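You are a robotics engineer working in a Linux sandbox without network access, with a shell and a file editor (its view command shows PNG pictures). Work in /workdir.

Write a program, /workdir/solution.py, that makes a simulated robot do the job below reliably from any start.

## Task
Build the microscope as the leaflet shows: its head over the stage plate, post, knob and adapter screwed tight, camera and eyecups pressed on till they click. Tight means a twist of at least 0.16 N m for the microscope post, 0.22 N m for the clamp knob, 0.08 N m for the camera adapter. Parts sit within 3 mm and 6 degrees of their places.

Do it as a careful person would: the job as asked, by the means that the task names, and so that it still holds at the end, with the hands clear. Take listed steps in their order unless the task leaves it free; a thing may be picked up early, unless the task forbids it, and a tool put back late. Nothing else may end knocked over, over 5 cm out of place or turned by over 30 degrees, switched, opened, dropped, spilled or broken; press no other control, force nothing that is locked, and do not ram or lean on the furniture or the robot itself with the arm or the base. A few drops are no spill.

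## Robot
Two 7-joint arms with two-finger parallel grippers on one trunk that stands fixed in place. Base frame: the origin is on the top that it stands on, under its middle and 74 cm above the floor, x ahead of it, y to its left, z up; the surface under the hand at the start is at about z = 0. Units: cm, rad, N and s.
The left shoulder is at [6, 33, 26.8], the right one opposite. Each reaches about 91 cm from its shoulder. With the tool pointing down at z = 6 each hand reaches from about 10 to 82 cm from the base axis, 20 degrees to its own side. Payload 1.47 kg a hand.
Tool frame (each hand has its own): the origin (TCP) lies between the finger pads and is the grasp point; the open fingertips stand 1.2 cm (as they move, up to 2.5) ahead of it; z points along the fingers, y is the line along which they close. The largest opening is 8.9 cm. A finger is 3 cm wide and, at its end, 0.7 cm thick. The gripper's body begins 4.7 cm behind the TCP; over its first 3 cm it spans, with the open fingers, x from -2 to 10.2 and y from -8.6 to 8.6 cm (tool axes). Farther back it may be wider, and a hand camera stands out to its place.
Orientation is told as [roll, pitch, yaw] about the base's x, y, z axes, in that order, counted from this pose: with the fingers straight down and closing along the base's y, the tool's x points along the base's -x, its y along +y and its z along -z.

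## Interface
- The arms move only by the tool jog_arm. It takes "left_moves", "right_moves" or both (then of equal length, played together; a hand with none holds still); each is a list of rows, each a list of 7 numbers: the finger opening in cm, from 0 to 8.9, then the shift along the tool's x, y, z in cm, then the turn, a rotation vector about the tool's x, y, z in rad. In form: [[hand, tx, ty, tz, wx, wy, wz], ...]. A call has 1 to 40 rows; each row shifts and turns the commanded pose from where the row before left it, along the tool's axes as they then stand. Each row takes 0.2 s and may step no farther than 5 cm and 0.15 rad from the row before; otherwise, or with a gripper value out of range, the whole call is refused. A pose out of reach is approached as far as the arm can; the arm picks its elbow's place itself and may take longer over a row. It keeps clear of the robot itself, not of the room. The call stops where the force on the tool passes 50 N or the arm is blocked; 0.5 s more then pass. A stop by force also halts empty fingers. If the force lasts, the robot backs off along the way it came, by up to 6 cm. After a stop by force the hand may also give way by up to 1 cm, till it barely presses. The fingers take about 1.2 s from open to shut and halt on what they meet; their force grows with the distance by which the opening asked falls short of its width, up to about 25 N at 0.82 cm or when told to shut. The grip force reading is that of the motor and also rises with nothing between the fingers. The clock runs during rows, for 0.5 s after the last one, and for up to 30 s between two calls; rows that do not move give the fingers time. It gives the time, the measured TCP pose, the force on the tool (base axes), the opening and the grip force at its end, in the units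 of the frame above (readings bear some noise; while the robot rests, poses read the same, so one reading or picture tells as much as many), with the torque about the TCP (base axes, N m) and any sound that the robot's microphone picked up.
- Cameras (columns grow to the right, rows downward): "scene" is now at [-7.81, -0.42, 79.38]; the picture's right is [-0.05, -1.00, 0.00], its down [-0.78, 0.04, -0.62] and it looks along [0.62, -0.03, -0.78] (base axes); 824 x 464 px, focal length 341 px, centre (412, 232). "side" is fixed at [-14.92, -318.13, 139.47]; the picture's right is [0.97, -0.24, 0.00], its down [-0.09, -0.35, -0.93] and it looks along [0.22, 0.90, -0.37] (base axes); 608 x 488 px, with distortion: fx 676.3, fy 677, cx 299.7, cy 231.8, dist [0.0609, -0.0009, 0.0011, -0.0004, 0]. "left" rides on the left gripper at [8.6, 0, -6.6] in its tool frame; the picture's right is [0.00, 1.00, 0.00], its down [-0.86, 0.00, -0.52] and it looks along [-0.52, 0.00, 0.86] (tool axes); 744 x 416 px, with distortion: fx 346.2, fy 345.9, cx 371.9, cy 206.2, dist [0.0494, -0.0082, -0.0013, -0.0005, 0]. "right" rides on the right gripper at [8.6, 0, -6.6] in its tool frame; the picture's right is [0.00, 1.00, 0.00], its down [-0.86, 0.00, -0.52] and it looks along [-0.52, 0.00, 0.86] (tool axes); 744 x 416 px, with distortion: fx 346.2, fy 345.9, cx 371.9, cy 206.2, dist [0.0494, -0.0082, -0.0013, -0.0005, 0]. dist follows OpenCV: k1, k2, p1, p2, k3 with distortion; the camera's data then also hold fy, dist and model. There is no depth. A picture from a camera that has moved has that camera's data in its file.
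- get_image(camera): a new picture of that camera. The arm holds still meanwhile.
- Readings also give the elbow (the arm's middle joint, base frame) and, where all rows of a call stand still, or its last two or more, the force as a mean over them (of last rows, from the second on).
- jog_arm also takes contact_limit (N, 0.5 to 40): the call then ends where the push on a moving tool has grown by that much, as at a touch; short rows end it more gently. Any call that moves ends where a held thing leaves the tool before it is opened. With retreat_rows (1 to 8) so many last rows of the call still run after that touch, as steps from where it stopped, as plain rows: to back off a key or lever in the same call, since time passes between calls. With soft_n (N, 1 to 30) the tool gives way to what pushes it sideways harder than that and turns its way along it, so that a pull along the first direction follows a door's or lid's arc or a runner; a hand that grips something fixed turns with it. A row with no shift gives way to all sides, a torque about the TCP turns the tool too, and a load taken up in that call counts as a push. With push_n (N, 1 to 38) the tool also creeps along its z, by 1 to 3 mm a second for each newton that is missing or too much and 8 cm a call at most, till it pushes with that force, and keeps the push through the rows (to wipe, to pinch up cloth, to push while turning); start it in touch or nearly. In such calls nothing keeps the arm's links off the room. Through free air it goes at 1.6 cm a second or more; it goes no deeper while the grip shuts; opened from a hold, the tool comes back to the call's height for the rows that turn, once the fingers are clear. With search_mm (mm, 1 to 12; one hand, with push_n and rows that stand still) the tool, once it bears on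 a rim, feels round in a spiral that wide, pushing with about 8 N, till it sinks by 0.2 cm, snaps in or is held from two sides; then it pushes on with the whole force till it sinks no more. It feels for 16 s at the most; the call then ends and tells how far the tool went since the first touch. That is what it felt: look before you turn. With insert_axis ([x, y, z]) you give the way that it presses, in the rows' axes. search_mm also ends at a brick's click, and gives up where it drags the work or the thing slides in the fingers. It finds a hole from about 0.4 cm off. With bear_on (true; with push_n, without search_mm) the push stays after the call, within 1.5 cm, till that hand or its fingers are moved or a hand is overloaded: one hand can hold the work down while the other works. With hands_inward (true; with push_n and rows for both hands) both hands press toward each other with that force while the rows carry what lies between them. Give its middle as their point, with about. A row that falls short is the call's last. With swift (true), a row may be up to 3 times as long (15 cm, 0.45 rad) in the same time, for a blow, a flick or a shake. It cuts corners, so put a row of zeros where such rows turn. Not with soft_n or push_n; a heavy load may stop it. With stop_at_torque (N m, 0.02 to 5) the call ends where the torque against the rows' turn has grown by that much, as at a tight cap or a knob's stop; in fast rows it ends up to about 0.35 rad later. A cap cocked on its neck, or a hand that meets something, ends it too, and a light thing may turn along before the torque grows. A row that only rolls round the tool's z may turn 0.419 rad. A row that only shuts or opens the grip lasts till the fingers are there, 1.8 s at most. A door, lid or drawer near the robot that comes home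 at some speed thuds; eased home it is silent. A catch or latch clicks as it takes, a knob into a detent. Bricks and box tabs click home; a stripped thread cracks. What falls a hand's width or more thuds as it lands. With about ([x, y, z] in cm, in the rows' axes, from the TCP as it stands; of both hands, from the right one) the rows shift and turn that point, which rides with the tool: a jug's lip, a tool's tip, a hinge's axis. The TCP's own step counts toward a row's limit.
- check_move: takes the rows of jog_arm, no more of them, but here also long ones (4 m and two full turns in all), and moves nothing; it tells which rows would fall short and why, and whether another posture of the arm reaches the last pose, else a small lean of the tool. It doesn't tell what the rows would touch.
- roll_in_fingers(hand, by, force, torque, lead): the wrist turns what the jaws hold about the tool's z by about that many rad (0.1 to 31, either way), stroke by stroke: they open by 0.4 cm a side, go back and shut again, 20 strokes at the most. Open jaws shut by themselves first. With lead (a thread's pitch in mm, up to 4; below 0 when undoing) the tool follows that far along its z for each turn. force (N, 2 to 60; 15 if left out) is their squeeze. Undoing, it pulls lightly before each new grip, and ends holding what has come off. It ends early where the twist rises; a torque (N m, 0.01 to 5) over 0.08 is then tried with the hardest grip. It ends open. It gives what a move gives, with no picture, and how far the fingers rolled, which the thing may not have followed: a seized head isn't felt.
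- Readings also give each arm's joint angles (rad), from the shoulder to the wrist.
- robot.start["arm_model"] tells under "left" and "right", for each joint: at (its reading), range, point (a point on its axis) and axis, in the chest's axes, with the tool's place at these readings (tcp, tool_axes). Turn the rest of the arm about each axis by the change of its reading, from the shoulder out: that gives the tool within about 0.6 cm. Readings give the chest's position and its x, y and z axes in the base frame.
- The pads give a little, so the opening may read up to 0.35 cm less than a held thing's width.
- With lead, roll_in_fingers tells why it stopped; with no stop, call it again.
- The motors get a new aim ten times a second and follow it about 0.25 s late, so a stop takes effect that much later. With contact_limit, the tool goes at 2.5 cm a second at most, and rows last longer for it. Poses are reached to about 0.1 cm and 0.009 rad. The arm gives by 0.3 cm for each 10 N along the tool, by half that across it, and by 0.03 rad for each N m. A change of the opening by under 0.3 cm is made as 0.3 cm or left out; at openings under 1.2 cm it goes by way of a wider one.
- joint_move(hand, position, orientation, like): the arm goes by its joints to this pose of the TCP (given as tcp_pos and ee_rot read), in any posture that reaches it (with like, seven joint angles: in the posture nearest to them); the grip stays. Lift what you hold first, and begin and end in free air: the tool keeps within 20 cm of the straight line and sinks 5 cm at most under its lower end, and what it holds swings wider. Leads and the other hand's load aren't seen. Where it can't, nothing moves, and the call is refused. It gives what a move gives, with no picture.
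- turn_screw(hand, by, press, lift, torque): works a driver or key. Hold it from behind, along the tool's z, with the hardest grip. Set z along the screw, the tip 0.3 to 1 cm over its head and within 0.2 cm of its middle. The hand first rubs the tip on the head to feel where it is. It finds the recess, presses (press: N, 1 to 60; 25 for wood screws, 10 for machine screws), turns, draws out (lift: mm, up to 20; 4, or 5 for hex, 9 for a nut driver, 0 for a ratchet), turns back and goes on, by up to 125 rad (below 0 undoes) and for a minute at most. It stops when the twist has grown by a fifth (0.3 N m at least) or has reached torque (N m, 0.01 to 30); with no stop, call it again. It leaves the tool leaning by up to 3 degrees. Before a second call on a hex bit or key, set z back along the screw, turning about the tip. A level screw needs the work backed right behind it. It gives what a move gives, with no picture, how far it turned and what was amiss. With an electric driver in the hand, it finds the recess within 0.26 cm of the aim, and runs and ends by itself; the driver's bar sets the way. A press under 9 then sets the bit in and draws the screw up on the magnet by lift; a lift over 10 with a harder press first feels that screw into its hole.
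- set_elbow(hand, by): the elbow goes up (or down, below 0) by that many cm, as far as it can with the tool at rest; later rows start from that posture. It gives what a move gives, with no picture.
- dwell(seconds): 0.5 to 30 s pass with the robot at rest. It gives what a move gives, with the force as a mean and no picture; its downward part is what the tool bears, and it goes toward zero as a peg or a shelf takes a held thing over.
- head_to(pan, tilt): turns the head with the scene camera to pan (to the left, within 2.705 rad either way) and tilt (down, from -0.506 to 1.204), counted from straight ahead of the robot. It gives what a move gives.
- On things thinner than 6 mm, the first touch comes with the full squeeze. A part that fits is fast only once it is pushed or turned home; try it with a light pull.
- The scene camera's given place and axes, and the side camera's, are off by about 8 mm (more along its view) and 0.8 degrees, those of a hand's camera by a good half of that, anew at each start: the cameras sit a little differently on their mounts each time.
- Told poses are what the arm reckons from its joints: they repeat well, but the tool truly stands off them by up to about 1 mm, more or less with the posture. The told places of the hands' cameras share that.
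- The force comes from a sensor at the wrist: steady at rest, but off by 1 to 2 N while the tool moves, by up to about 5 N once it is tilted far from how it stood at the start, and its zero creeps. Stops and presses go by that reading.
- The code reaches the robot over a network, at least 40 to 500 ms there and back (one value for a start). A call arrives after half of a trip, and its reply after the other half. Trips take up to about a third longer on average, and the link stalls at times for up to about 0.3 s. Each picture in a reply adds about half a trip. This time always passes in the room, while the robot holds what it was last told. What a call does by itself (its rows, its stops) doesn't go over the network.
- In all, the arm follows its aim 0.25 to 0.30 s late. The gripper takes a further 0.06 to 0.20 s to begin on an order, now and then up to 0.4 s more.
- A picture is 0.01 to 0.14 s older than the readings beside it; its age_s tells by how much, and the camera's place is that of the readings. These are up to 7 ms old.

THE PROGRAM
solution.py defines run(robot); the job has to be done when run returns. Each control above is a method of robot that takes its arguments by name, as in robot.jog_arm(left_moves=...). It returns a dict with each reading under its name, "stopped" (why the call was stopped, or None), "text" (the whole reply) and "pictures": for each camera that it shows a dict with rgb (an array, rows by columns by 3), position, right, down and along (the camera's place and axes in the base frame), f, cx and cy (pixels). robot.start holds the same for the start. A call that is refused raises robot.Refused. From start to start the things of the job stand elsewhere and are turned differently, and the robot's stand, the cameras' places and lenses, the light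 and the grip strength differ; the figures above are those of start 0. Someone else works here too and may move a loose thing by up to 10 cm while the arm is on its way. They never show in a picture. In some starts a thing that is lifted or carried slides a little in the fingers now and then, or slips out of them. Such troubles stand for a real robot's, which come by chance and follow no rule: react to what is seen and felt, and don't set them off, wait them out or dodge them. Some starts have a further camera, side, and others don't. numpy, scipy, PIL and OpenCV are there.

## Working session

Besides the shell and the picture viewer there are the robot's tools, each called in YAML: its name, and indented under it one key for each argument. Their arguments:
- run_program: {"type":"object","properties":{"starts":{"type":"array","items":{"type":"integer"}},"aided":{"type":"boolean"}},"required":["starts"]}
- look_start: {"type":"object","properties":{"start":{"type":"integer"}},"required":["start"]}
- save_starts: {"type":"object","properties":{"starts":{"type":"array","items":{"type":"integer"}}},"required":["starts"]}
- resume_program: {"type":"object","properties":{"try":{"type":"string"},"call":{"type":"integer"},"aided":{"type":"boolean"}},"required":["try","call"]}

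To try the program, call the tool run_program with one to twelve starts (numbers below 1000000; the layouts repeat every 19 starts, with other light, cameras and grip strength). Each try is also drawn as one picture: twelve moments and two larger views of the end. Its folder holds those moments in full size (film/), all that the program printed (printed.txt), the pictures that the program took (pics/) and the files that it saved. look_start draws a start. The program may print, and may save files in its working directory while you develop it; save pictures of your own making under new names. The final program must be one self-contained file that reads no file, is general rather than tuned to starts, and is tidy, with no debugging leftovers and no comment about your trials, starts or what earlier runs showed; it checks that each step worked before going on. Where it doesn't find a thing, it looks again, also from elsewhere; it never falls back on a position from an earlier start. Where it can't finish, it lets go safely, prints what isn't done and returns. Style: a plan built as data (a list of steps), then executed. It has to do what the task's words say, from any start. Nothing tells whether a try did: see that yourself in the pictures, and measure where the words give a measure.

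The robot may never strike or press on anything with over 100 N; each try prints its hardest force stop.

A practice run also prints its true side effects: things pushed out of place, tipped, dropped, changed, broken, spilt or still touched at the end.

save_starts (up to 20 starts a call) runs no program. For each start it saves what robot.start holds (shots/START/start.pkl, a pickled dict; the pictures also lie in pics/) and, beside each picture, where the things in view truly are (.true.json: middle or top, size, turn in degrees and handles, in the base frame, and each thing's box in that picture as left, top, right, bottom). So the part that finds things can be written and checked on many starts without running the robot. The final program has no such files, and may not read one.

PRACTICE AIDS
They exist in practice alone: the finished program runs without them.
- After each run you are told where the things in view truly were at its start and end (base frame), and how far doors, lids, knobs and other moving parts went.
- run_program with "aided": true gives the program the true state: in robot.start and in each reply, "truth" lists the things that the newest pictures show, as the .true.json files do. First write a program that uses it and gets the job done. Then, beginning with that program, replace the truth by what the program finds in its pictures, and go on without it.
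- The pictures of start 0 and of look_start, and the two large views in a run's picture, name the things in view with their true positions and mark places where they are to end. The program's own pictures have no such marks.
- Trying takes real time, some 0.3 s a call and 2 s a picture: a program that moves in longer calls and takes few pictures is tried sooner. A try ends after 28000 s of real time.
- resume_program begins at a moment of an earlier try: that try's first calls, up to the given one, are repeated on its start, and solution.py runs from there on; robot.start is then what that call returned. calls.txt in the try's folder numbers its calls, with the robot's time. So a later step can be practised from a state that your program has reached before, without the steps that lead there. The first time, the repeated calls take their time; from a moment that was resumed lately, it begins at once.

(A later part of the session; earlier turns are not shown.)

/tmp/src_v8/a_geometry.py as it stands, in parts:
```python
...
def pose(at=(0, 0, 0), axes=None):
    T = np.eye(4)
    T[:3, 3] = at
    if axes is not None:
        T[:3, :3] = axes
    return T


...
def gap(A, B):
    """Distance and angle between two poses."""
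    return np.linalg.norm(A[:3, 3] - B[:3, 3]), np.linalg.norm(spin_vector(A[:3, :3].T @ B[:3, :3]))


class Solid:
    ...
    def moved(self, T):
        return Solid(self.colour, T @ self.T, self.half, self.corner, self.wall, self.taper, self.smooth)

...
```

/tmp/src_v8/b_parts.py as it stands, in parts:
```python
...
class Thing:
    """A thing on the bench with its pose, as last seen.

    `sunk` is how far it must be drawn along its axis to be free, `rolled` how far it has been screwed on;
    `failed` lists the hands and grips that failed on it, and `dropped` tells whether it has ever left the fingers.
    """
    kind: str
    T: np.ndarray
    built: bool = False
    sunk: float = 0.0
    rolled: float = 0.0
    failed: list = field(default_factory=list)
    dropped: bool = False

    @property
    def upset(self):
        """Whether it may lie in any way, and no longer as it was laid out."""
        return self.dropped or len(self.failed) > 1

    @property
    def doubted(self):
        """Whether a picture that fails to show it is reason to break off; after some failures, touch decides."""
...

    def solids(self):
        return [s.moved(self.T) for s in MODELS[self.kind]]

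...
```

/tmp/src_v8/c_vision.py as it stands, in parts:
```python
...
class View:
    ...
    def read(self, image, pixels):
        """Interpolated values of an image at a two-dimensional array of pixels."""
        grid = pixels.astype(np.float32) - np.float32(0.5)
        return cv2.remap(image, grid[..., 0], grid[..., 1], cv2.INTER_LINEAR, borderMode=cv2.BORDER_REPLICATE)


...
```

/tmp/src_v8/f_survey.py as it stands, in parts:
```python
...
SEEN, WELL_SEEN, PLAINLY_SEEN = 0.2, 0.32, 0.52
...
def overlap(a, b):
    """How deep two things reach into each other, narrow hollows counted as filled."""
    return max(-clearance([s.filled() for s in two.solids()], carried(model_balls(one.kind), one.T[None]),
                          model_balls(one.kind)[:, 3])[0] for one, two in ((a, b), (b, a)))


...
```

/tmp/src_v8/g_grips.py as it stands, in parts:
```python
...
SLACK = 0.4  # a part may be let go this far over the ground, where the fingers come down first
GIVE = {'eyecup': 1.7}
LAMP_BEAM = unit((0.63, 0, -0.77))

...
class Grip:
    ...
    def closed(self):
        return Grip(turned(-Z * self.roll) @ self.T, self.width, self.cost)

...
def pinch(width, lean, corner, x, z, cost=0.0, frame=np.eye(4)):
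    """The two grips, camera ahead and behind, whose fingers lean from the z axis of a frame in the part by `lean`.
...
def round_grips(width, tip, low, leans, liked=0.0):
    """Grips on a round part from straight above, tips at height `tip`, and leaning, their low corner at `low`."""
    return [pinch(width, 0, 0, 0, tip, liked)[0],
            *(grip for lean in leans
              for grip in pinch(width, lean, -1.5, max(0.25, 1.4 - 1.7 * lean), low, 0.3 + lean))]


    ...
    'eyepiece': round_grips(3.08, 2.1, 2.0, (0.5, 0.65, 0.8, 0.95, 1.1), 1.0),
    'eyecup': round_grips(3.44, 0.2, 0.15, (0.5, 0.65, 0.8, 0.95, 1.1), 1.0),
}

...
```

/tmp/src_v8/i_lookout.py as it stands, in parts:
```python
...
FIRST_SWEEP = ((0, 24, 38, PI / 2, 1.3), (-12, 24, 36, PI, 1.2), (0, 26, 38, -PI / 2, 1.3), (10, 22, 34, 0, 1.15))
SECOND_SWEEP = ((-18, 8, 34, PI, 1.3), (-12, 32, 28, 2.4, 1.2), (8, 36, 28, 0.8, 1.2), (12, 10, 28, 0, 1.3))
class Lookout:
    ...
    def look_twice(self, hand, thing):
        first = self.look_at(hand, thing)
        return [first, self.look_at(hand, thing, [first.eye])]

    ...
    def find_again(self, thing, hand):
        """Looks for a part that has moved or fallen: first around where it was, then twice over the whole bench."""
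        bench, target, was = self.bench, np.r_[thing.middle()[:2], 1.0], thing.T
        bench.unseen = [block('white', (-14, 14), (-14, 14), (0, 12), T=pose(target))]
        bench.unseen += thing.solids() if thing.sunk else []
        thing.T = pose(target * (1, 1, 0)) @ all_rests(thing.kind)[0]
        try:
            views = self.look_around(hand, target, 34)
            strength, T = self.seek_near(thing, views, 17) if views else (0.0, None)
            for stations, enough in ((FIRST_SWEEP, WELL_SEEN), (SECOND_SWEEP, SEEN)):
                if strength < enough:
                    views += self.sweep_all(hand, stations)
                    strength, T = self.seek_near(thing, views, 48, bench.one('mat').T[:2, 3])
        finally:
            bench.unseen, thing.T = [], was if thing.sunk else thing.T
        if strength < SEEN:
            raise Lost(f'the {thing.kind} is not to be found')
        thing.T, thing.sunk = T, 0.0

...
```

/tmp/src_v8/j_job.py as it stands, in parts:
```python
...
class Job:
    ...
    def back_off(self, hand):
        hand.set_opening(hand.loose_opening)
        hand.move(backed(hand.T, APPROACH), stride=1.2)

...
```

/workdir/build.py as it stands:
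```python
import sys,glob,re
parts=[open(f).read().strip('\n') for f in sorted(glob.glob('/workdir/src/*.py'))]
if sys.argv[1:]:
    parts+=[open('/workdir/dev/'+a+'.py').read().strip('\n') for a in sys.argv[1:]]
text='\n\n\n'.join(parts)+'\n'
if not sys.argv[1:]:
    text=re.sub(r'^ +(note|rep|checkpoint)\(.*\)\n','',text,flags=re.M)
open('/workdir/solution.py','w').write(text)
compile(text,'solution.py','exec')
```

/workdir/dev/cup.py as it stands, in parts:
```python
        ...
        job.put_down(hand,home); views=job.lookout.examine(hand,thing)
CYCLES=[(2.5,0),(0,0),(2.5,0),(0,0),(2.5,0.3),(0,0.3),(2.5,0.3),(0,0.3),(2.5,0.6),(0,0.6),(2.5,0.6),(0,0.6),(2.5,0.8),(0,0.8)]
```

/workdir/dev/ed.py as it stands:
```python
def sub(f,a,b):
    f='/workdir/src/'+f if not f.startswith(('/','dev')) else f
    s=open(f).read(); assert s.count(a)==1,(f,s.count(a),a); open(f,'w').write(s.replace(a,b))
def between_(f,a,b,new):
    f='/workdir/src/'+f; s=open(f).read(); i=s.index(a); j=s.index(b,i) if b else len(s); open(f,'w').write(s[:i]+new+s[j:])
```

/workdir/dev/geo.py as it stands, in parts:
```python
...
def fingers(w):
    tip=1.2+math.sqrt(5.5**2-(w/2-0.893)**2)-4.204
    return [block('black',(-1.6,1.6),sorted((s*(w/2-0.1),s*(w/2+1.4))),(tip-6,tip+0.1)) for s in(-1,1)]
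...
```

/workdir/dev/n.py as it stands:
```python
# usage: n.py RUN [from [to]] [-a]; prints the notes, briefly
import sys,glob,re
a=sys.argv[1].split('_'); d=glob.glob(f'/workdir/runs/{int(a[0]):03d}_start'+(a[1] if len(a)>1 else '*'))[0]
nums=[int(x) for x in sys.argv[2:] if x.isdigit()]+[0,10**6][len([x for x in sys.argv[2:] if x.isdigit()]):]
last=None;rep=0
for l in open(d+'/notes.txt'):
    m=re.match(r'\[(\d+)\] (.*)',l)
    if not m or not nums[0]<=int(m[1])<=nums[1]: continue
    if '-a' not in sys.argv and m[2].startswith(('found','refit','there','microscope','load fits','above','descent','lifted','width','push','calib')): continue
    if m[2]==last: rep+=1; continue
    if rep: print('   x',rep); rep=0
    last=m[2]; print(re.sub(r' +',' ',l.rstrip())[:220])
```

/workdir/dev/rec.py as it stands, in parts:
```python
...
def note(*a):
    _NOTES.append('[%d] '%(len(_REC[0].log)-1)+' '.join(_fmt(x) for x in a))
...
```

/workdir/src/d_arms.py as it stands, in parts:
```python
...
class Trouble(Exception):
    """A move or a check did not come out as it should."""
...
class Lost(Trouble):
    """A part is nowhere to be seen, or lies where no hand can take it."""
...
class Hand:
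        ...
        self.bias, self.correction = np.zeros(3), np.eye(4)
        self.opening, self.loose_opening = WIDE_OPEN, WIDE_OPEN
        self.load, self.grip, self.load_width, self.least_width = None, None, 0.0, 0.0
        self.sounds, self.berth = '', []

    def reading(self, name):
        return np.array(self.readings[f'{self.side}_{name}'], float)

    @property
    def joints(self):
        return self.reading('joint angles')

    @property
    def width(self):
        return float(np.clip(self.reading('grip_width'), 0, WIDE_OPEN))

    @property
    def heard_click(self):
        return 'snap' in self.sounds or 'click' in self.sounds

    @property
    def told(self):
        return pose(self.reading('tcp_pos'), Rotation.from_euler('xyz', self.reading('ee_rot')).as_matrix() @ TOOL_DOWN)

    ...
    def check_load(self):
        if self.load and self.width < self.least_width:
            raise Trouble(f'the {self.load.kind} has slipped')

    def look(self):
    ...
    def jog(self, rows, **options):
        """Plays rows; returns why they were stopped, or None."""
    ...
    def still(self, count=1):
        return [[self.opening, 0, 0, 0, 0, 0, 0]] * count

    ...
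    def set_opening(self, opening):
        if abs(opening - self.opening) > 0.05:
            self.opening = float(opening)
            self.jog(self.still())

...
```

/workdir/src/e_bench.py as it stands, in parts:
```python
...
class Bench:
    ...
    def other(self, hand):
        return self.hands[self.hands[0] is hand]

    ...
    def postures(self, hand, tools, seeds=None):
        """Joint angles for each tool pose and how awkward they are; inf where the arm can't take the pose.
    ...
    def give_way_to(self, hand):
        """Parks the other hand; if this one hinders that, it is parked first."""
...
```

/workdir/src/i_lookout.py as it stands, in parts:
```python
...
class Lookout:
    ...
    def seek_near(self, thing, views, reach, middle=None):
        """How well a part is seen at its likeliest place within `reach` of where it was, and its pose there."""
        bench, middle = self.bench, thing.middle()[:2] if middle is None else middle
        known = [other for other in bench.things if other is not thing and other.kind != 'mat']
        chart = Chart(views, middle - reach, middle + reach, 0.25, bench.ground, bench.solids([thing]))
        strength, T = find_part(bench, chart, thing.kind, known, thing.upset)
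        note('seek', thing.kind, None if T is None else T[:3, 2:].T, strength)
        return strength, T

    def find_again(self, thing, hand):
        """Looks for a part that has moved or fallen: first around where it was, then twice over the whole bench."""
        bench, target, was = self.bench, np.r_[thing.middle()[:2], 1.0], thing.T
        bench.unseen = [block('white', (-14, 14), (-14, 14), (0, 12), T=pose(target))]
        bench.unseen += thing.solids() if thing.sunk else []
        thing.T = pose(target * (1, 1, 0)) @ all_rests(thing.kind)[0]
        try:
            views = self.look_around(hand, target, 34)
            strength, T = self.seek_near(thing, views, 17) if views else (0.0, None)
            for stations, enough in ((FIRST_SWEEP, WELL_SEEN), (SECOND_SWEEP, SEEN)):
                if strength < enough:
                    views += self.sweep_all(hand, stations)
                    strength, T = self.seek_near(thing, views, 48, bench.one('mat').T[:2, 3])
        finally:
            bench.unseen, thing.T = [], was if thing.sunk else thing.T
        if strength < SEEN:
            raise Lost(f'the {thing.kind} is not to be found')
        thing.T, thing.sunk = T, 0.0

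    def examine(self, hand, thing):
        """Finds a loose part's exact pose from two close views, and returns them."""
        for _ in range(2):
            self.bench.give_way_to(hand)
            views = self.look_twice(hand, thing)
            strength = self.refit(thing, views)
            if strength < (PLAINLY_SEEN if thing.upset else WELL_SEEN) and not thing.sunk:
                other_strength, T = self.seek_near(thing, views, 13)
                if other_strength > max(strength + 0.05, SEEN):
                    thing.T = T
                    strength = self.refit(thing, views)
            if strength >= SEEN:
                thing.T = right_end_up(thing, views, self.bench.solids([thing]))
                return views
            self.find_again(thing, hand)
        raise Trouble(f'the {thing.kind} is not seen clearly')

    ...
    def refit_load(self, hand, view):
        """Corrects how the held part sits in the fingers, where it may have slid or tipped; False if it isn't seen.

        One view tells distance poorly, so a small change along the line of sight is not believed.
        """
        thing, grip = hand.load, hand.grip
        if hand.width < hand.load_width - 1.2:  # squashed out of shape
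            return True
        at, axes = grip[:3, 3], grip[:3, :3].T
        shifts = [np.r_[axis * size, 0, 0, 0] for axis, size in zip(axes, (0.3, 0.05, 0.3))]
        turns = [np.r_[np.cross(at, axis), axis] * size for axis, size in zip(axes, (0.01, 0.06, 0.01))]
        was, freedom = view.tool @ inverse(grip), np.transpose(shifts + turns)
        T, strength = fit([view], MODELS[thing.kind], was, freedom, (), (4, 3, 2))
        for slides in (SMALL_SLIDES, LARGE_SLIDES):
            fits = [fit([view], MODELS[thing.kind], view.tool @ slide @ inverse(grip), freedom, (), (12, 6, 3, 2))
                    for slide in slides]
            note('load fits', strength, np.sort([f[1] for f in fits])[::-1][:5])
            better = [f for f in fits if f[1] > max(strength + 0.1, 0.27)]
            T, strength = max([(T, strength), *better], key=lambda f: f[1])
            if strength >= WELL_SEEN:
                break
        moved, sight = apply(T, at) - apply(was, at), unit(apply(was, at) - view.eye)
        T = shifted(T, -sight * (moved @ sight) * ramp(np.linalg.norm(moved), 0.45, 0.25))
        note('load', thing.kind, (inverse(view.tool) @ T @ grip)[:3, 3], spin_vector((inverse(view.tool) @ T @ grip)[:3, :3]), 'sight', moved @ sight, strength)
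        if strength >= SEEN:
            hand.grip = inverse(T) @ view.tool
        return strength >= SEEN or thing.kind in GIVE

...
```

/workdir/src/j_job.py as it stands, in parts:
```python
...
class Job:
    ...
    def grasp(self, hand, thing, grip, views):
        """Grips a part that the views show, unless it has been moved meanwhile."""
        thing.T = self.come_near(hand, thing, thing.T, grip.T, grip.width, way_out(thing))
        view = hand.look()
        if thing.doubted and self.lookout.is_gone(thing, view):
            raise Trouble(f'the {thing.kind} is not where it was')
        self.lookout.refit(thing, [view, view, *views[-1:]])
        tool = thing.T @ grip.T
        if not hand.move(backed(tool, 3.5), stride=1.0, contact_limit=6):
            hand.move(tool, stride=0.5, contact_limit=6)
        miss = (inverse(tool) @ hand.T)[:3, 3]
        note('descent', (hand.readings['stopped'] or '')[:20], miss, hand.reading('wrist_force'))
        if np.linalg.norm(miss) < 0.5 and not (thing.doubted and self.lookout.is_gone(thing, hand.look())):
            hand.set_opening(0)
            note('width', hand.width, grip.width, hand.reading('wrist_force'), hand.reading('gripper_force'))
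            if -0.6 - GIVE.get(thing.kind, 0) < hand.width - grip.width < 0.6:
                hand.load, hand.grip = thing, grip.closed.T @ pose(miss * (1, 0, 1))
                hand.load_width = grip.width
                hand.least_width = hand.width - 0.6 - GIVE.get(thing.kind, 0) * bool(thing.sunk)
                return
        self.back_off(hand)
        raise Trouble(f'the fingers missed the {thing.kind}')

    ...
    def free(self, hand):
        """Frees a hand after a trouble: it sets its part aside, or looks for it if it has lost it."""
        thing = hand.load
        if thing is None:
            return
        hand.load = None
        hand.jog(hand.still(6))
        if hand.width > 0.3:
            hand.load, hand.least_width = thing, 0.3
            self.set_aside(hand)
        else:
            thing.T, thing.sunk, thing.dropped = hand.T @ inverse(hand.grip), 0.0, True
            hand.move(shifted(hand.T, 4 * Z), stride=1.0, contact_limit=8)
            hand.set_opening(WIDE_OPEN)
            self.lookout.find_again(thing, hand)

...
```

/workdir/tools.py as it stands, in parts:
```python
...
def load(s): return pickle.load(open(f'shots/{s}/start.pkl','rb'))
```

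View /tmp/m.png

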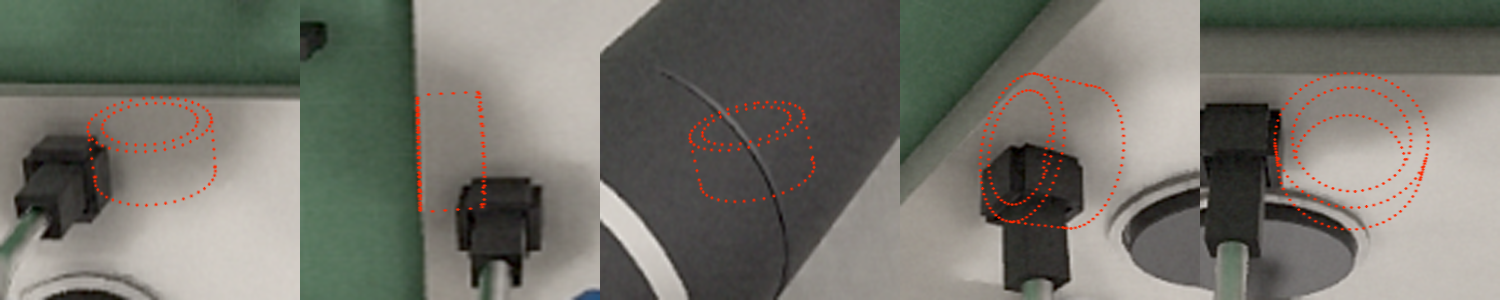

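```bash
cd /workdir && grep -h '\] seek ' runs/0{27,29,30,31,32}_*/notes.txt | awk '{printf "%s:%s ", $3,$NF}' | cut -c1-1500; python3 - <<'E'
exec(open('dev/ed.py').read())
sub('b_parts.py','''    `failed` lists the hands and grips that failed on it, and `dropped` tells whether it has ever left the fingers.
''','''    `failed` lists the hands and grips that failed on it, `missed` the poses at which the fingers closed on nothing,
    and `dropped` tells whether it has ever left the fingers.
''')
sub('b_parts.py','''    dropped: bool = False
''','''    missed: list = field(default_factory=list)
    dropped: bool = False
''')
sub('b_parts.py','''    def solids(self):
        return [s.moved(self.T)''','''    @property
    def mirages(self):
        """Where it seemed to lie after a fall, though the fingers closed on nothing there more than once."""
        return [Thing(self.kind, T) for T in self.missed
                if self.dropped and sum(gap(T, other)[0] < 2.5 for other in self.missed) > 1]

    def solids(self):
        return [s.moved(self.T)''')
sub('g_grips.py',"""GIVE = {'eyecup': 1.7}
""","""GIVE = {'eyecup': 1.0}  # rubber is squeezed by only so much; crushed flat, it jumps away as it springs back
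""")
sub('g_grips.py',"""    'eyecup': round_grips(3.44, 0.2, 0.15, (0.5, 0.65, 0.8, 0.95, 1.1), 1.0),
""","""    'eyecup': [pinch(3.44, 0, 0, 0, 0.2, 1.0)[0],
               *(grip for lean in (0.5, 0.65, 0.8, 0.95, 1.1) for grip in pinch(3.44, lean, -1.5, 0, 0.15, 0.3 + lean))],
""")
sub('d_arms.py','''        if self.load and self.width < self.least_width:
            raise Trouble(f'the {self.load.kind} has slipped')
''','''        """Shut fingers tell a loss by their width; with a gentle hold, the robot's word is needed."""
        gently_held_and_gone = self.opening > 0 and 'left the tool' in (self.readings['stopped'] or '')
        if self.load and (self.width < self.least_width or gently_held_and_gone):
            raise Trouble(f'the {self.load.kind} has slipped')
''')
between_('j_job.py','''            hand.set_opening(0)
            note('width\'''','''        self.back_off(hand)
        raise Trouble(f'the fingers missed''','''            give = GIVE.get(thing.kind, 0)
            hand.set_opening(grip.width - give if give else 0)
            note('width', hand.width, grip.width, hand.reading('wrist_force'), hand.reading('gripper_force'))
            if hand.width < 0.3 or hand.reading('gripper_force') < 0.9:
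                thing.missed.append(thing.T)
            elif -0.6 - give < hand.width - grip.width < 0.6:
                hand.load, hand.grip, thing.missed = thing, grip.closed.T @ pose(miss * (1, 0, 1)), []
                hand.load_width, hand.least_width = grip.width, hand.width - 0.6 - give
                return
''')
sub('j_job.py','''        hand.load = None
        hand.jog(hand.still(6))
''','''        hand.load, hand.opening = None, 0.0
        hand.jog(hand.still(8))
''')
sub('i_lookout.py','''        if hand.width < hand.load_width - 1.2:  # squashed out of shape
''','''        if thing.kind in GIVE and hand.width < hand.load_width - 0.3:  # squashed out of shape
''')
sub('i_lookout.py','''        known = [other for other in bench.things if other is not thing and other.kind != 'mat']
''','''        known = [other for other in bench.things if other is not thing and other.kind != 'mat'] + thing.mirages
''')
sub('i_lookout.py','''((FIRST_SWEEP, WELL_SEEN), (SECOND_SWEEP, SEEN))''','''((FIRST_SWEEP, WELL_SEEN + 0.1), (SECOND_SWEEP, WELL_SEEN))''')
sub('i_lookout.py','''        for _ in range(2):
            self.bench.give_way_to(hand)
            views = self.look_twice(hand, thing)
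''','''        if any(overlap(thing, mirage) > 0.8 for mirage in thing.mirages):
            self.find_again(thing, hand)
        for _ in range(2):
            self.bench.give_way_to(hand)
            views = self.look_twice(hand, thing)
''')
E
grep -n "def overlap" -A4 src/f_survey.py; grep -n "def filled" -A5 src/a_geometry.py
```

```text
lamp:0.40 lamp:0.21 post:0.54 post:0.40 focus:0.42 focus:0.50 eyepiece:0.58 post:0.40 eyepiece:0.41 eyecup:0.40 lamp:0.64 post:0.31 eyepiece:0.41 eyecup:0.38 lamp:0.54 post:0.09 focus:0.43 eyepiece:0.45 eyecup:0.43 lamp:0.69 lamp:0.25 lamp:0.31 lamp:0.17 lamp:0.26 lamp:0.30 lamp:0.18 lamp:0.24 lamp:0.31 lamp:0.18 lamp:0.52 sleeve:0.63 lamp:0.51 post:0.44 post:0.52 post:0.26 focus:0.51 focus:0.46 knob:0.69 head:0.52 head:0.59 head:0.48 adapter:0.66 camera:0.03 camera:0.05 camera:0.09 camera:0.04 camera:0.03 camera:0.08 camera:0.06 camera:0.03 camera:0.03 camera:0.08 camera:0.06 camera:0.04 camera:0.02 camera:0.07 camera:0.09 camera:0.07 camera:0.03 camera:0.09 camera:0.07 camera:0.04 camera:0.03 camera:0.08 camera:0.09 camera:0.04 camera:0.03 camera:0.08 camera:0.08 camera:0.06 camera:0.03 camera:0.08 camera:0.06 camera:0.04 camera:0.03 camera:0.07 camera:0.08 camera:0.03 camera:0.03 camera:0.07 camera:0.07 camera:0.07 camera:0.02 camera:0.09 camera:0.08 camera:0.11 camera:0.03 camera:0.07 camera:0.06 camera:0.03 camera:0.03 camera:0.07 camera:0.06 camera:0.10 camera:0.02 camera:0.09 camera:0.07 camera:0.04 camera:0.02 camera:0.07 camera:0.07 camera:0.04 camera:0.03 camera:0.08 camera:0.08 camera:0.05 camera:0.02 camera:0.07 camera:0.06 camera:0.06 camera:0.02 camera:0.08 camera:0.10 camera:0.09 camera:0.02 camera:0.07 camera:0.08 camera:0.07 camera:0.03 camera:0.08 camera:0.08 camera:0.09 camera:0.03 camera:0.07 camera:0.07 camera:0.03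 camera:0.03 camera:0.07 camera:0.07 came
188:def overlap(a, b):
189-    """How deep two things reach into each other, narrow hollows counted as filled."""
190-    return max(-clearance([s.filled() for s in two.solids()], carried(model_balls(one.kind), one.T[None]),
191-                          model_balls(one.kind)[:, 3])[0] for one, two in ((a, b), (b, a)))
192-
171:    def filled(self):
172-        """The solid without its hollow, unless that is wide enough for a part to lie in."""
173-        return Solid(self.colour, self.T, self.half, self.corner) if self.half[0] < 2.5 else self
174-
175-
176-def block(colour, x, y, z, corner=0.0, wall=0.0, T=np.eye(4)):
```

```bash
cd /workdir && python3 - <<'E'
exec(open('dev/ed.py').read())
sub('i_lookout.py','''        if any(overlap(thing, mirage) > 0.8 for mirage in thing.mirages):
''','''        if any(gap(thing.T, mirage.T)[0] < 2.5 for mirage in thing.mirages):
''')
sub('i_lookout.py','''        if strength < SEEN:
            raise Lost(''','''        if strength < SEEN:
            thing.missed = []
            raise Lost(''')
s=open('dev/cup.py').read()
s=s.replace("CYCLES=[(2.5,0),(0,0),(2.5,0),(0,0),(2.5,0.3),(0,0.3),(2.5,0.3),(0,0.3),(2.5,0.6),(0,0.6),(2.5,0.6),(0,0.6),(2.5,0.8),(0,0.8)]","CYCLES=[(2.44,0),(2.44,0),(2.44,0.3),(2.44,0.6),(2.44,0.6),(2.44,0.8),(2.44,0.8),(2.44,1.0),(2.44,1.0),(2.44,1.15),(2.44,1.3)]")
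open('dev/cup.py','w').write(s)
E
grep -h '\] width 0\.[0-2]' runs/0{27,28,29,30,31,32,34}_*/notes.txt | wc -l; python3 dev/resume.py 34_123 'left eyecup' cup
```

```text
3
034_start123 call 517 refused before 0 t 1240.2
```

resume_program:
  try: "034_start123"
  call: 517
  aided: true

```text
start 123: the program ran to its end; ended at 1635 s after 234 calls; force stops 0; side effects: none; picture: runs/038_start123/film.png
truly, at the start (base frame, cm): stage plate middle [33.1, 35.9, 0.8], turned -29.0 degrees; spot lamp middle [62.3, -3.3, 1.2], turned 87.0 degrees; spot lamp middle [62.2, -24.5, 1.3], turned -37.0 degrees; spacer sleeve middle [56.3, -15.8, 6.2], turned 87.0 degrees; focus arm middle [40.9, -13.5, 3.7], turned 90.0 degrees; microscope head middle [40.2, -24.2, 6.6], turned 90.0 degrees; eyepiece middle [36.5, 21.5, 3.2], turned 90.0 degrees; eyepiece middle [42.7, 20.2, 3.2], turned -42.0 degrees; microscope post middle [46.2, 15.2, 2.4], turned 90.0 degrees; clamp knob middle [64.9, 7.5, 1.0], turned 138.0 degrees; eyecup middle [49.7, 21.5, 1.5], turned 90.0 degrees; eyecup middle [56.5, 21.5, 1.5], turned 90.0 degrees; camera adapter middle [54.6, 40.2, 1.9], turned 163.0 degrees; microscope camera middle [37.3, 26.9, 2.6], turned 17.0 degrees; microscope leaflet middle [19.6, -5.6, 13.3], turned 89.0 degrees; microscope base middle [46.5, 2.0, 2.2], turned 90.0 degrees
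truly, at the end (base frame, cm): stage plate middle [47.1, 2.0, 2.7], turned 68.0 degrees; spot lamp middle [47.1, 6.9, 6.1], turned -90.0 degrees; spot lamp middle [47.1, -3.0, 6.1], turned 90.0 degrees; spacer sleeve middle [38.7, 2.0, 7.8], turned 85.0 degrees; focus arm middle [43.5, 2.0, 16.3], turned 90.0 degrees; microscope head middle [49.2, 2.0, 17.0], turned 89.0 degrees; eyepiece middle [54.3, -1.2, 22.3], turned -143.0 degrees; eyepiece middle [54.4, 5.0, 22.3], turned 81.0 degrees; clamp knob middle [38.7, 2.0, 20.2], turned 114.0 degrees; eyecup middle [49.7, 21.5, 1.5], turned 90.0 degrees; eyecup middle [58.7, 3.9, 2.4], turned -41.0 degrees; camera adapter middle [47.0, 2.0, 21.8], turned -137.0 degrees; microscope camera middle [47.0, 2.0, 24.8], turned 3.0 degrees; microscope base middle [46.5, 2.0, 2.2], turned 90.0 degrees; work tray middle [46.5, 2.0, 1.1], turned 90.0 degrees
d
    raise Trouble(f'the {self.load.kind} has slipped')
<run_path>.Trouble: the eyecup has slipped

cpu 19
```

```bash
cd /workdir && grep 'RESULT\|STOP\|HEARD\|Error\|Trouble\|NoWay' runs/038_start123/notes.txt | cut -c1-170
```

```text
[18] RESULT 2.44 0 2.49 3.33 [-0.01  0.03 -0.02] [-0. -0.  0.]
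[45] RESULT 2.44 0 2.49 3.33 [-0.05  0.03 -0.04] [-0.   -0.01  0.  ]
[71] RESULT 2.44 0.30 2.55 3.33 [-0.05  0.03 -0.  ] [-0.   -0.03 -0.  ]
[98] RESULT 2.44 0.60 2.55 3.33 [0.03 0.03 0.06] [-0.   -0.01 -0.  ]
[125] RESULT 2.44 0.60 2.55 3.33 [-0.03  0.02 -0.05] [-0. -0.  0.]
[152] RESULT 2.44 0.80 2.55 3.33 [-0.05  0.02 -0.04] [-0.   -0.01  0.  ]
[179] RESULT 2.44 0.80 2.55 3.33 [0.06 0.03 0.09] [-0.  0. -0.]
[206] RESULT 2.44 1.00 2.55 3.33 [-0.04  0.02 -0.02] [-0.   -0.01  0.  ]
[233] RESULT 2.44 1.00 2.55 3.28 [0.04 0.03 0.1 ] [-0.   -0.01 -0.  ]
[234] HEARD thud
[234] STOP jog_arm stopped in row 3 (left hand): the held thing left the tool; the commanded pose is now the measured one
[234] d.move(shifted(T,T[:3,2]*step.lead)@hand.grip,stride=0.8) /     ~~~~~~~~~^^^^^^^^^^^^^^^^^^^^^^^^^^^^^^^^^^^^^^^^^^^^^^^^^^^ /   File "solution.py", line 857, in mo
```

```bash
cd /workdir
python3 build.py && python3 dev/lint.py; python3 build.py rec
```

```text
unused global _
UNDEFINED move {'stride'}
2475 lines; 1 over 120
```

run_program:
  starts: [118,137,128,119,120,121]
  aided: true

```text
start 118: the program ran to its end; ended at 1400 s after 611 calls; force stops 0; side effects: none; picture: runs/039_start118/film.png
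truly, at the start (base frame, cm): stage plate middle [45.2, 32.5, 1.1], turned 130.0 degrees; spot lamp middle [56.4, -23.5, 1.5], turned -53.0 degrees; spot lamp middle [65.9, -3.7, 1.5], turned -39.0 degrees; spacer sleeve middle [60.6, -13.8, 6.2], turned 102.0 degrees; focus arm middle [45.9, -13.5, 3.7], turned 90.0 degrees; microscope head middle [45.2, -24.2, 6.6], turned 90.0 degrees; eyepiece middle [41.5, 21.5, 3.2], turned 90.0 degrees; eyepiece middle [48.0, 21.5, 3.2], turned 90.0 degrees; microscope post middle [51.3, 15.1, 2.4], turned 90.0 degrees; clamp knob middle [67.1, 22.1, 1.4], turned 10.0 degrees; eyecup middle [54.7, 21.5, 1.5], turned 90.0 degrees; eyecup middle [61.5, 21.5, 1.5], turned 90.0 degrees; camera adapter middle [68.8, 13.1, 1.9], turned -106.0 degrees; microscope camera middle [53.1, 35.4, 2.3], turned -84.0 degrees; microscope leaflet middle [20.7, 3.4, 13.3], turned 82.0 degrees; microscope base middle [51.5, 2.0, 2.2], turned 90.0 degrees
truly, at the end (base frame, cm): stage plate middle [52.0, 2.0, 2.7], turned 101.0 degrees; spot lamp middle [52.0, -3.0, 6.1], turned 90.0 degrees; spot lamp middle [52.0, 6.9, 6.1], turned -90.0 degrees; spacer sleeve middle [43.7, 2.0, 7.8], turned 132.0 degrees; focus arm middle [48.5, 2.0, 16.3], turned 90.0 degrees; microscope head middle [54.2, 2.1, 17.0], turned 90.0 degrees; eyepiece middle [59.3, -1.0, 22.3], turned -180.0 degrees; eyepiece middle [59.3, 5.2, 22.3], turned 141.0 degrees; microscope post middle [43.6, 1.9, 11.4], turned 153.0 degrees; clamp knob middle [43.6, 1.9, 20.2], turned -163.0 degrees; eyecup middle [61.2, -1.0, 24.2], turned 126.0 degrees; eyecup middle [61.2, 5.2, 24.2], turned 91.0 degrees; camera adapter middle [52.0, 2.1, 21.8], turned -121.0 degrees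; microscope camera middle [52.0, 2.1, 24.8], turned -143.0 degrees
The microscope is built.
cpu 165

start 137: the program ran to its end; ended at 1393 s after 567 calls; force stops 0; side effects: none; picture: runs/039_start137/film.png
truly, at the start (base frame, cm): stage plate middle [45.2, 32.5, 1.1], turned 130.0 degrees; spot lamp middle [56.4, -23.5, 1.5], turned -53.0 degrees; spot lamp middle [65.9, -3.7, 1.5], turned -39.0 degrees; spacer sleeve middle [60.6, -13.8, 6.2], turned 102.0 degrees; focus arm middle [45.9, -13.5, 3.7], turned 90.0 degrees; microscope head middle [45.2, -24.2, 6.6], turned 90.0 degrees; eyepiece middle [41.5, 21.5, 3.2], turned 90.0 degrees; eyepiece middle [48.0, 21.5, 3.2], turned 90.0 degrees; microscope post middle [51.3, 15.1, 2.4], turned 90.0 degrees; clamp knob middle [67.1, 22.1, 1.4], turned 10.0 degrees; eyecup middle [54.7, 21.5, 1.5], turned 90.0 degrees; eyecup middle [61.5, 21.5, 1.5], turned 90.0 degrees; camera adapter middle [68.8, 13.1, 1.9], turned -106.0 degrees; microscope camera middle [53.1, 35.4, 2.3], turned -84.0 degrees; microscope leaflet middle [20.7, 3.4, 13.3], turned 82.0 degrees; microscope base middle [51.5, 2.0, 2.2], turned 90.0 degrees
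truly, at the end (base frame, cm): stage plate middle [52.0, 1.9, 2.7], turned 98.0 degrees; spot lamp middle [51.9, -3.0, 6.1], turned 89.0 degrees; spot lamp middle [52.0, 6.9, 6.1], turned -91.0 degrees; spacer sleeve middle [43.5, 2.0, 7.8], turned 147.0 degrees; focus arm middle [48.4, 1.9, 16.3], turned 89.0 degrees; microscope head middle [54.0, 1.9, 17.0], turned 90.0 degrees; eyepiece middle [59.2, -1.1, 22.3], turned 179.0 degrees; eyepiece middle [59.1, 5.0, 22.3], turned 142.0 degrees; microscope post middle [43.5, 2.0, 11.4], turned 148.0 degrees; clamp knob middle [43.5, 2.0, 20.2], turned 173.0 degrees; eyecup middle [61.1, -1.1, 24.2], turned 93.0 degrees; eyecup middle [61.0, 5.0, 24.2], turned 91.0 degrees; camera adapter middle [51.8, 1.9, 21.8], turned -105.0 degrees; microscope camera middle [51.8, 1.9, 24.8], turned -99.0 degrees
The microscope is built.
cpu 155

start 128: the program ran to its end; ended at 1276 s after 568 calls; force stops 0; side effects: none; picture: runs/039_start128/film.png
truly, at the start (base frame, cm): stage plate middle [39.4, 33.7, 1.1], turned -28.0 degrees; spot lamp middle [37.4, -26.2, 1.5], turned 141.0 degrees; spot lamp middle [71.2, 7.8, 0.9], turned 133.0 degrees; spacer sleeve middle [59.2, -11.5, 6.2], turned -170.0 degrees; focus arm middle [45.9, -13.5, 3.7], turned 90.0 degrees; microscope head middle [47.1, -30.3, 6.6], turned 37.0 degrees; eyepiece middle [41.5, 21.5, 3.2], turned 90.0 degrees; eyepiece middle [48.0, 21.5, 3.2], turned 90.0 degrees; microscope post middle [51.3, 15.1, 2.4], turned 90.0 degrees; clamp knob middle [68.3, 20.3, 1.0], turned 106.0 degrees; eyecup middle [54.4, 20.1, 1.5], turned -172.0 degrees; eyecup middle [61.5, 21.5, 1.5], turned 90.0 degrees; camera adapter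 middle [54.3, 40.8, 1.9], turned -60.0 degrees; microscope camera middle [68.6, 29.5, 1.9], turned -161.0 degrees; microscope leaflet middle [20.3, 2.7, 13.3], turned 79.0 degrees; microscope base middle [51.5, 2.0, 2.2], turned 90.0 degrees
truly, at the end (base frame, cm): stage plate middle [52.1, 1.9, 2.7], turned -59.0 degrees; spot lamp middle [52.0, 6.9, 6.1], turned -90.0 degrees; spot lamp middle [52.1, -3.0, 6.1], turned 90.0 degrees; spacer sleeve middle [43.6, 2.0, 7.8], turned -141.0 degrees; focus arm middle [48.5, 2.1, 16.3], turned 91.0 degrees; microscope head middle [54.2, 2.2, 17.0], turned 90.0 degrees; eyepiece middle [59.3, -0.9, 22.3], turned -156.0 degrees; eyepiece middle [59.4, 5.2, 22.3], turned 139.0 degrees; microscope post middle [43.6, 2.0, 11.4], turned 128.0 degrees; clamp knob middle [43.6, 2.0, 20.2], turned 39.0 degrees; eyecup middle [61.2, -0.9, 24.2], turned -160.0 degrees; eyecup middle [61.2, 5.2, 24.2], turned 90.0 degrees; camera adapter middle [52.0, 2.2, 21.8], turned -55.0 degrees; microscope camera middle [52.0, 2.2, 24.8], turned 170.0 degrees
The microscope is built.
cpu 170

start 119: the program ran to its end; ended at 1379 s after 560 calls; force stops 0; side effects: none; picture: runs/039_start119/film.png
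truly, at the start (base frame, cm): stage plate middle [39.9, 20.4, 1.1], turned -103.0 degrees; spot lamp middle [62.9, -23.4, 1.5], turned 15.0 degrees; spot lamp middle [67.0, -29.9, 1.2], turned 105.0 degrees; spacer sleeve middle [57.8, -22.1, 6.2], turned -29.0 degrees; focus arm middle [45.9, -23.5, 3.7], turned 90.0 degrees; microscope head middle [39.1, -37.5, 6.6], turned -87.0 degrees; eyepiece middle [39.7, 12.3, 3.2], turned 140.0 degrees; eyepiece middle [48.0, 11.5, 3.2], turned 90.0 degrees; microscope post middle [51.3, 5.1, 2.4], turned 90.0 degrees; clamp knob middle [51.5, 31.1, 1.0], turned -125.0 degrees; eyecup middle [54.7, 11.5, 1.5], turned 90.0 degrees; eyecup middle [61.5, 11.5, 1.5], turned 90.0 degrees; camera adapter middle [68.8, -7.0, 1.9], turned 100.0 degrees; microscope camera middle [60.1, 25.0, 2.4], turned -21.0 degrees; microscope base middle [51.5, -8.0, 2.2], turned 90.0 degrees; work tray middle [51.5, -8.0, 1.1], turned 90.0 degrees
truly, at the end (base frame, cm): stage plate middle [52.1, -8.0, 2.7], turned -146.0 degrees; spot lamp middle [52.1, -3.0, 6.1], turned -90.0 degrees; spot lamp middle [52.1, -12.9, 6.1], turned 90.0 degrees; spacer sleeve middle [43.7, -8.0, 7.8], turned -2.0 degrees; focus arm middle [48.5, -8.0, 16.3], turned 90.0 degrees; microscope head middle [54.2, -8.0, 17.0], turned 90.0 degrees; eyepiece middle [59.3, -11.1, 22.3], turned -75.0 degrees; eyepiece middle [59.3, -4.9, 22.3], turned 41.0 degrees; microscope post middle [43.7, -8.0, 11.4], turned -115.0 degrees; clamp knob middle [43.7, -8.0, 20.2], turned 150.0 degrees; eyecup middle [61.2, -11.1, 24.2], turned 115.0 degrees; eyecup middle [61.2, -4.9, 24.2], turned 87.0 degrees; camera adapter middle [52.0, -8.0, 21.8], turned 100.0 degrees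; microscope camera middle [52.0, -8.0, 24.8], turned -180.0 degrees
The microscope is built.
cpu 154

start 120: the program ran to its end; ended at 1393 s after 612 calls; force stops 0; side effects: none; picture: runs/039_start120/film.png
truly, at the start (base frame, cm): stage plate middle [36.4, 35.7, 0.8], turned -66.0 degrees; spot lamp middle [65.3, -16.3, 1.5], turned -21.0 degrees; spot lamp middle [66.6, 3.8, 1.3], turned -59.0 degrees; spacer sleeve middle [61.5, -13.5, 6.2], turned 90.0 degrees; focus arm middle [45.9, -13.5, 3.7], turned 90.0 degrees; microscope head middle [50.4, -25.9, 6.6], turned -18.0 degrees; eyepiece middle [41.5, 21.5, 3.2], turned 90.0 degrees; eyepiece middle [48.0, 21.5, 3.2], turned 90.0 degrees; microscope post middle [51.3, 15.1, 2.4], turned 90.0 degrees; clamp knob middle [65.4, 38.6, 1.0], turned -1.0 degrees; eyecup middle [54.5, 22.8, 1.5], turned -133.0 degrees; eyecup middle [61.5, 21.5, 1.5], turned 90.0 degrees; camera adapter middle [69.7, 24.8, 1.9], turned 149.0 degrees; microscope camera middle [53.0, 33.2, 2.6], turned -1.0 degrees; microscope leaflet middle [20.6, -3.3, 13.3], turned 88.0 degrees; microscope base middle [51.5, 2.0, 2.2], turned 90.0 degrees
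truly, at the end (base frame, cm): stage plate middle [52.1, 1.9, 2.7], turned -66.0 degrees; spot lamp middle [52.1, -3.0, 6.1], turned 90.0 degrees; spot lamp middle [52.1, 6.9, 6.1], turned -90.0 degrees; spacer sleeve middle [43.7, 1.9, 7.8], turned 29.0 degrees; focus arm middle [48.5, 2.0, 16.3], turned 91.0 degrees; microscope head middle [54.3, 2.0, 17.0], turned 89.0 degrees; eyepiece middle [59.3, -1.1, 22.3], turned 179.0 degrees; eyepiece middle [59.5, 5.0, 22.3], turned 132.0 degrees; microscope post middle [43.7, 1.9, 11.4], turned -105.0 degrees; clamp knob middle [43.7, 1.9, 20.2], turned -98.0 degrees; eyecup middle [61.3, 5.0, 24.2], turned -130.0 degrees; eyecup middle [61.2, -1.2, 24.2], turned 68.0 degrees; camera adapter middle [52.0, 2.1, 21.8], turned 119.0 degrees; microscope camera middle [52.1, 2.1, 24.8], turned -46.0 degrees
The microscope is built.
cpu 150

start 121: the program ran to its end; ended at 1039 s after 469 calls; force stops 0; side effects: none; picture: runs/039_start121/film.png
truly, at the start (base frame, cm): stage plate middle [47.3, 37.9, 0.4], turned -98.0 degrees; spot lamp middle [63.4, -21.3, 1.5], turned 102.0 degrees; spot lamp middle [69.4, -1.5, 0.8], turned -135.0 degrees; spacer sleeve middle [62.7, -10.9, 6.2], turned -154.0 degrees; focus arm middle [45.9, -13.5, 3.7], turned 90.0 degrees; microscope head middle [41.2, -27.5, 6.6], turned 158.0 degrees; eyepiece middle [41.5, 21.5, 3.2], turned 90.0 degrees; eyepiece middle [48.0, 21.5, 3.2], turned 90.0 degrees; microscope post middle [51.3, 15.1, 2.4], turned 90.0 degrees; clamp knob middle [57.2, 35.0, 1.4], turned -129.0 degrees; eyecup middle [54.7, 21.5, 1.5], turned 90.0 degrees; eyecup middle [63.0, 20.5, 1.5], turned -145.0 degrees; camera adapter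 middle [69.4, 14.4, 1.9], turned 167.0 degrees; microscope camera middle [67.5, 33.2, 2.3], turned -13.0 degrees; microscope base middle [51.5, 2.0, 2.2], turned 90.0 degrees; work tray middle [51.5, 2.0, 1.1], turned 90.0 degrees
truly, at the end (base frame, cm): stage plate middle [52.1, 2.0, 2.7], turned -62.0 degrees; spot lamp middle [63.5, -21.3, 1.5], turned 102.0 degrees; spot lamp middle [43.7, 30.1, 1.5], turned 165.0 degrees; spacer sleeve middle [62.7, -10.9, 6.2], turned -154.0 degrees; focus arm middle [45.9, -13.5, 3.7], turned 90.0 degrees; microscope head middle [41.3, -27.5, 6.6], turned 157.0 degrees; eyepiece middle [41.5, 21.5, 3.2], turned 90.0 degrees; eyepiece middle [48.0, 21.5, 3.2], turned 90.0 degrees; microscope post middle [51.3, 15.1, 2.4], turned 90.0 degrees; clamp knob middle [57.2, 34.9, 1.4], turned -130.0 degrees; eyecup middle [54.7, 21.5, 1.5], turned 90.0 degrees; eyecup middle [63.0, 20.5, 1.5], turned -145.0 degrees; camera adapter middle [69.4, 14.4, 1.9], turned 167.0 degrees; microscope camera middle [66.0, 33.3, 2.5], turned 11.0 degrees
left lamp: it needs too many new grips.
Not done: left lamp, right lamp, post, sleeve, focus arm, clamp knob, focus arm over the stage, head, camera adapter, camera, left eyepiece, right eyepiece, head straight, left eyecup, right eyecup, head straight at the end.
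cpu 278
```

```bash
cd /workdir; grep 'TROUBLE\|STOP\|Error' runs/039_*/notes.txt | cut -c10-190 | head -40
```

```text
start118/notes.txt:[551] TROUBLE the eyecup is not where it was None ['snap', '']
start119/notes.txt:[48] TROUBLE the fingers missed the stage plate None ['', '']
start121/notes.txt:[67] TROUBLE the stage plate does not go in None ['', '']
start121/notes.txt:[174] TROUBLE not seated
```

```bash
cd /workdir && python3 dev/n.py 39_121 | cut -c1-140 | grep -v ' load \| sight \|put down' | sed -n 1,110p
```

```text
[36] == stage plate t 90.20
[36] leg stage plate 3.01 left 0 0.00 [52.14 1.77 2.3 ] True
[42] leg stage plate 3.07 left 0 0.00 [52.14 1.77 2.3 ] True
[55] == stage plate hover t 141.80
   x 1
[59] press [ 0. -0. 0.29] [-0.7 0.8 3.6] 5.75
[60] search [0.42 0.89 0.35] [ 1.1 -2.3 8.5] 5.75
   x 1
[65] press [-0.07 -0.12 0.3 ] [-0.1 0.8 4.2] 5.75
[66] search [-0.03 1.09 0.36] [ 1.3 -1.4 6.9] 5.75
[67] TROUBLE the stage plate does not go in None ['', '']
[80] leg stage plate 3.06 left 0 0.00 [52.11 1.75 2.31] True
[84] leg stage plate 3.55 left 0 0.00 [52.11 1.75 2.31] True
[96] == stage plate hover t 218.10
[100] press [-0.07 -0.06 0.27] [-0.6 0.1 2.9] 5.75
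[101] search [-0.05 -0.02 0.29] [ 6.9 -1.6 5.6] 5.73
   x 1
[106] press [-0.14 -0.01 0.27] [-1.7 0.8 4.2] 5.73
[107] search [-0.1 -0.02 0.24] [-0.8 2.3 13.7] 5.73
[113] seated stage plate [-0.01 -0.06 -0.01] [-0.89 -0.2 0. ] 0.61
[113] == left lamp t 270.10
[113] leg lamp 7.60 right 7 0.00 [51.99 8.29 2.33] True
[120] leg lamp 8.06 right 7 0.00 [51.99 8.29 2.33] True
[133] == left lamp hover t 318.50
[137] press [ 0.04 -0.19 1.39] [-0.1 -1.6 3.2] 1.20
[138] search it sank and bears again, or is held from two sides; the commanded pose is now the measured one [ 0.02 0.02 -0.23] [-1.3 -1.5 2.
[140] leg lamp 1.31 right 1 1.00 [51.99 8.29 2.33] True
[144] leg lamp 1.30 left 1 1.00 [51.99 8.29 2.33] True
[150] leg lamp 1.31 left 1 1.00 [51.99 8.29 2.33] True
[163] == left lamp hover t 379.30
[167] press [-0.01 0.1 1.42] [-1.1 0.1 3.7] 1.77
[168] search it sank and bears again, or is held from two sides; the commanded pose is now the measured one [-0.56 -0.24 0.48] [-0.3 -0.2 -0
[174] seated left lamp [-0.12 0.05 -0.09] [-0.54 0.44 -0.33] 0.07
[174] TROUBLE not seated
[174] leg lamp 1.17 right 0 1.00 [52.05 8.14 2.38] True
[187] seek lamp [[-0.04 -0.66 0.75] / [52.52 12.51 0.87]] 0.55
[191] leg lamp 18.27 left 166 8.00 [47.55 29.1 1.83] False
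[198] leg lamp 18.31 left 166 8.00 [47.55 29.1 1.83] False
[214] leg lamp 20.51 right 166 9.68 [ 31.22 -41.27 1.01] False
[221] seek lamp [[-0.89 0.26 0.38] / [47.51 28.62 1.12]] 0.51
[221] leg lamp 16.57 left 166 7.00 [47.55 29.1 1.83] False
[227] leg lamp 16.46 left 166 7.00 [47.55 29.1 1.83] False
[243] leg lamp 20.51 right 166 9.68 [ 31.22 -41.27 1.01] False
[250] seek lamp [[-0.89 0.24 0.39] / [47.57 28.83 1.12]] 0.48
[250] leg lamp 16.54 left 166 7.00 [47.55 29.1 1.83] False
[256] leg lamp 16.48 left 166 7.00 [47.55 29.1 1.83] False
[271] leg lamp 20.51 right 166 9.68 [ 31.22 -41.27 1.01] False
[278] seek lamp [[-0.88 0.28 0.38] / [47.53 28.68 1.17]] 0.47
[278] leg lamp 16.54 left 166 7.00 [47.55 29.1 1.83] False
[284] leg lamp 16.41 left 166 7.00 [47.55 29.1 1.83] False
[299] leg lamp 20.51 right 166 9.68 [ 31.22 -41.27 1.01] False
[306] seek lamp [[-0.89 0.26 0.38] / [47.54 28.8 1.09]] 0.50
[306] leg lamp 16.67 left 166 7.00 [47.55 29.1 1.83] False
[312] leg lamp 16.44 left 166 7.00 [47.55 29.1 1.83] False
[327] leg lamp 20.51 right 166 9.68 [ 31.22 -41.27 1.01] False
[334] seek lamp [[-0.89 0.24 0.38] / [47.56 28.91 1.11]] 0.47
[334] leg lamp 16.77 left 166 7.00 [41.32 32.69 1.83] False
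[340] leg lamp 16.39 left 166 7.00 [47.55 29.1 1.83] False
[355] leg lamp 20.51 right 166 9.68 [ 31.22 -41.27 1.01] False
[362] seek lamp [[-0.89 0.25 0.38] / [47.6 28.84 1.15]] 0.49
[362] leg lamp 16.50 left 166 7.00 [47.55 29.1 1.83] False
[368] leg lamp 16.42 left 166 7.00 [47.55 29.1 1.83] False
[383] leg lamp 20.51 right 166 9.68 [ 31.22 -41.27 1.01] False
[390] seek lamp [[-0.89 0.25 0.39] / [47.45 28.76 1.1 ]] 0.52
[390] leg lamp 16.60 left 166 7.00 [47.55 29.1 1.83] False
[396] leg lamp 16.43 left 166 7.00 [47.55 29.1 1.83] False
[411] leg lamp 20.51 right 166 9.68 [ 31.22 -41.27 1.01] False
[418] seek lamp [[-0.89 0.25 0.38] / [47.52 28.82 1.11]] 0.52
[418] leg lamp 16.57 left 166 7.00 [47.55 29.1 1.83] False
[424] leg lamp 16.47 left 166 7.00 [47.55 29.1 1.83] False
[439] leg lamp 20.51 right 166 9.68 [ 31.22 -41.27 1.01] False
[446] seek lamp [[-0.89 0.24 0.39] / [47.37 28.79 1.12]] 0.49
[446] leg lamp 16.56 left 166 7.00 [47.55 29.1 1.83] False
[452] leg lamp 16.61 left 166 8.00 [47.55 29.1 1.83] False
```

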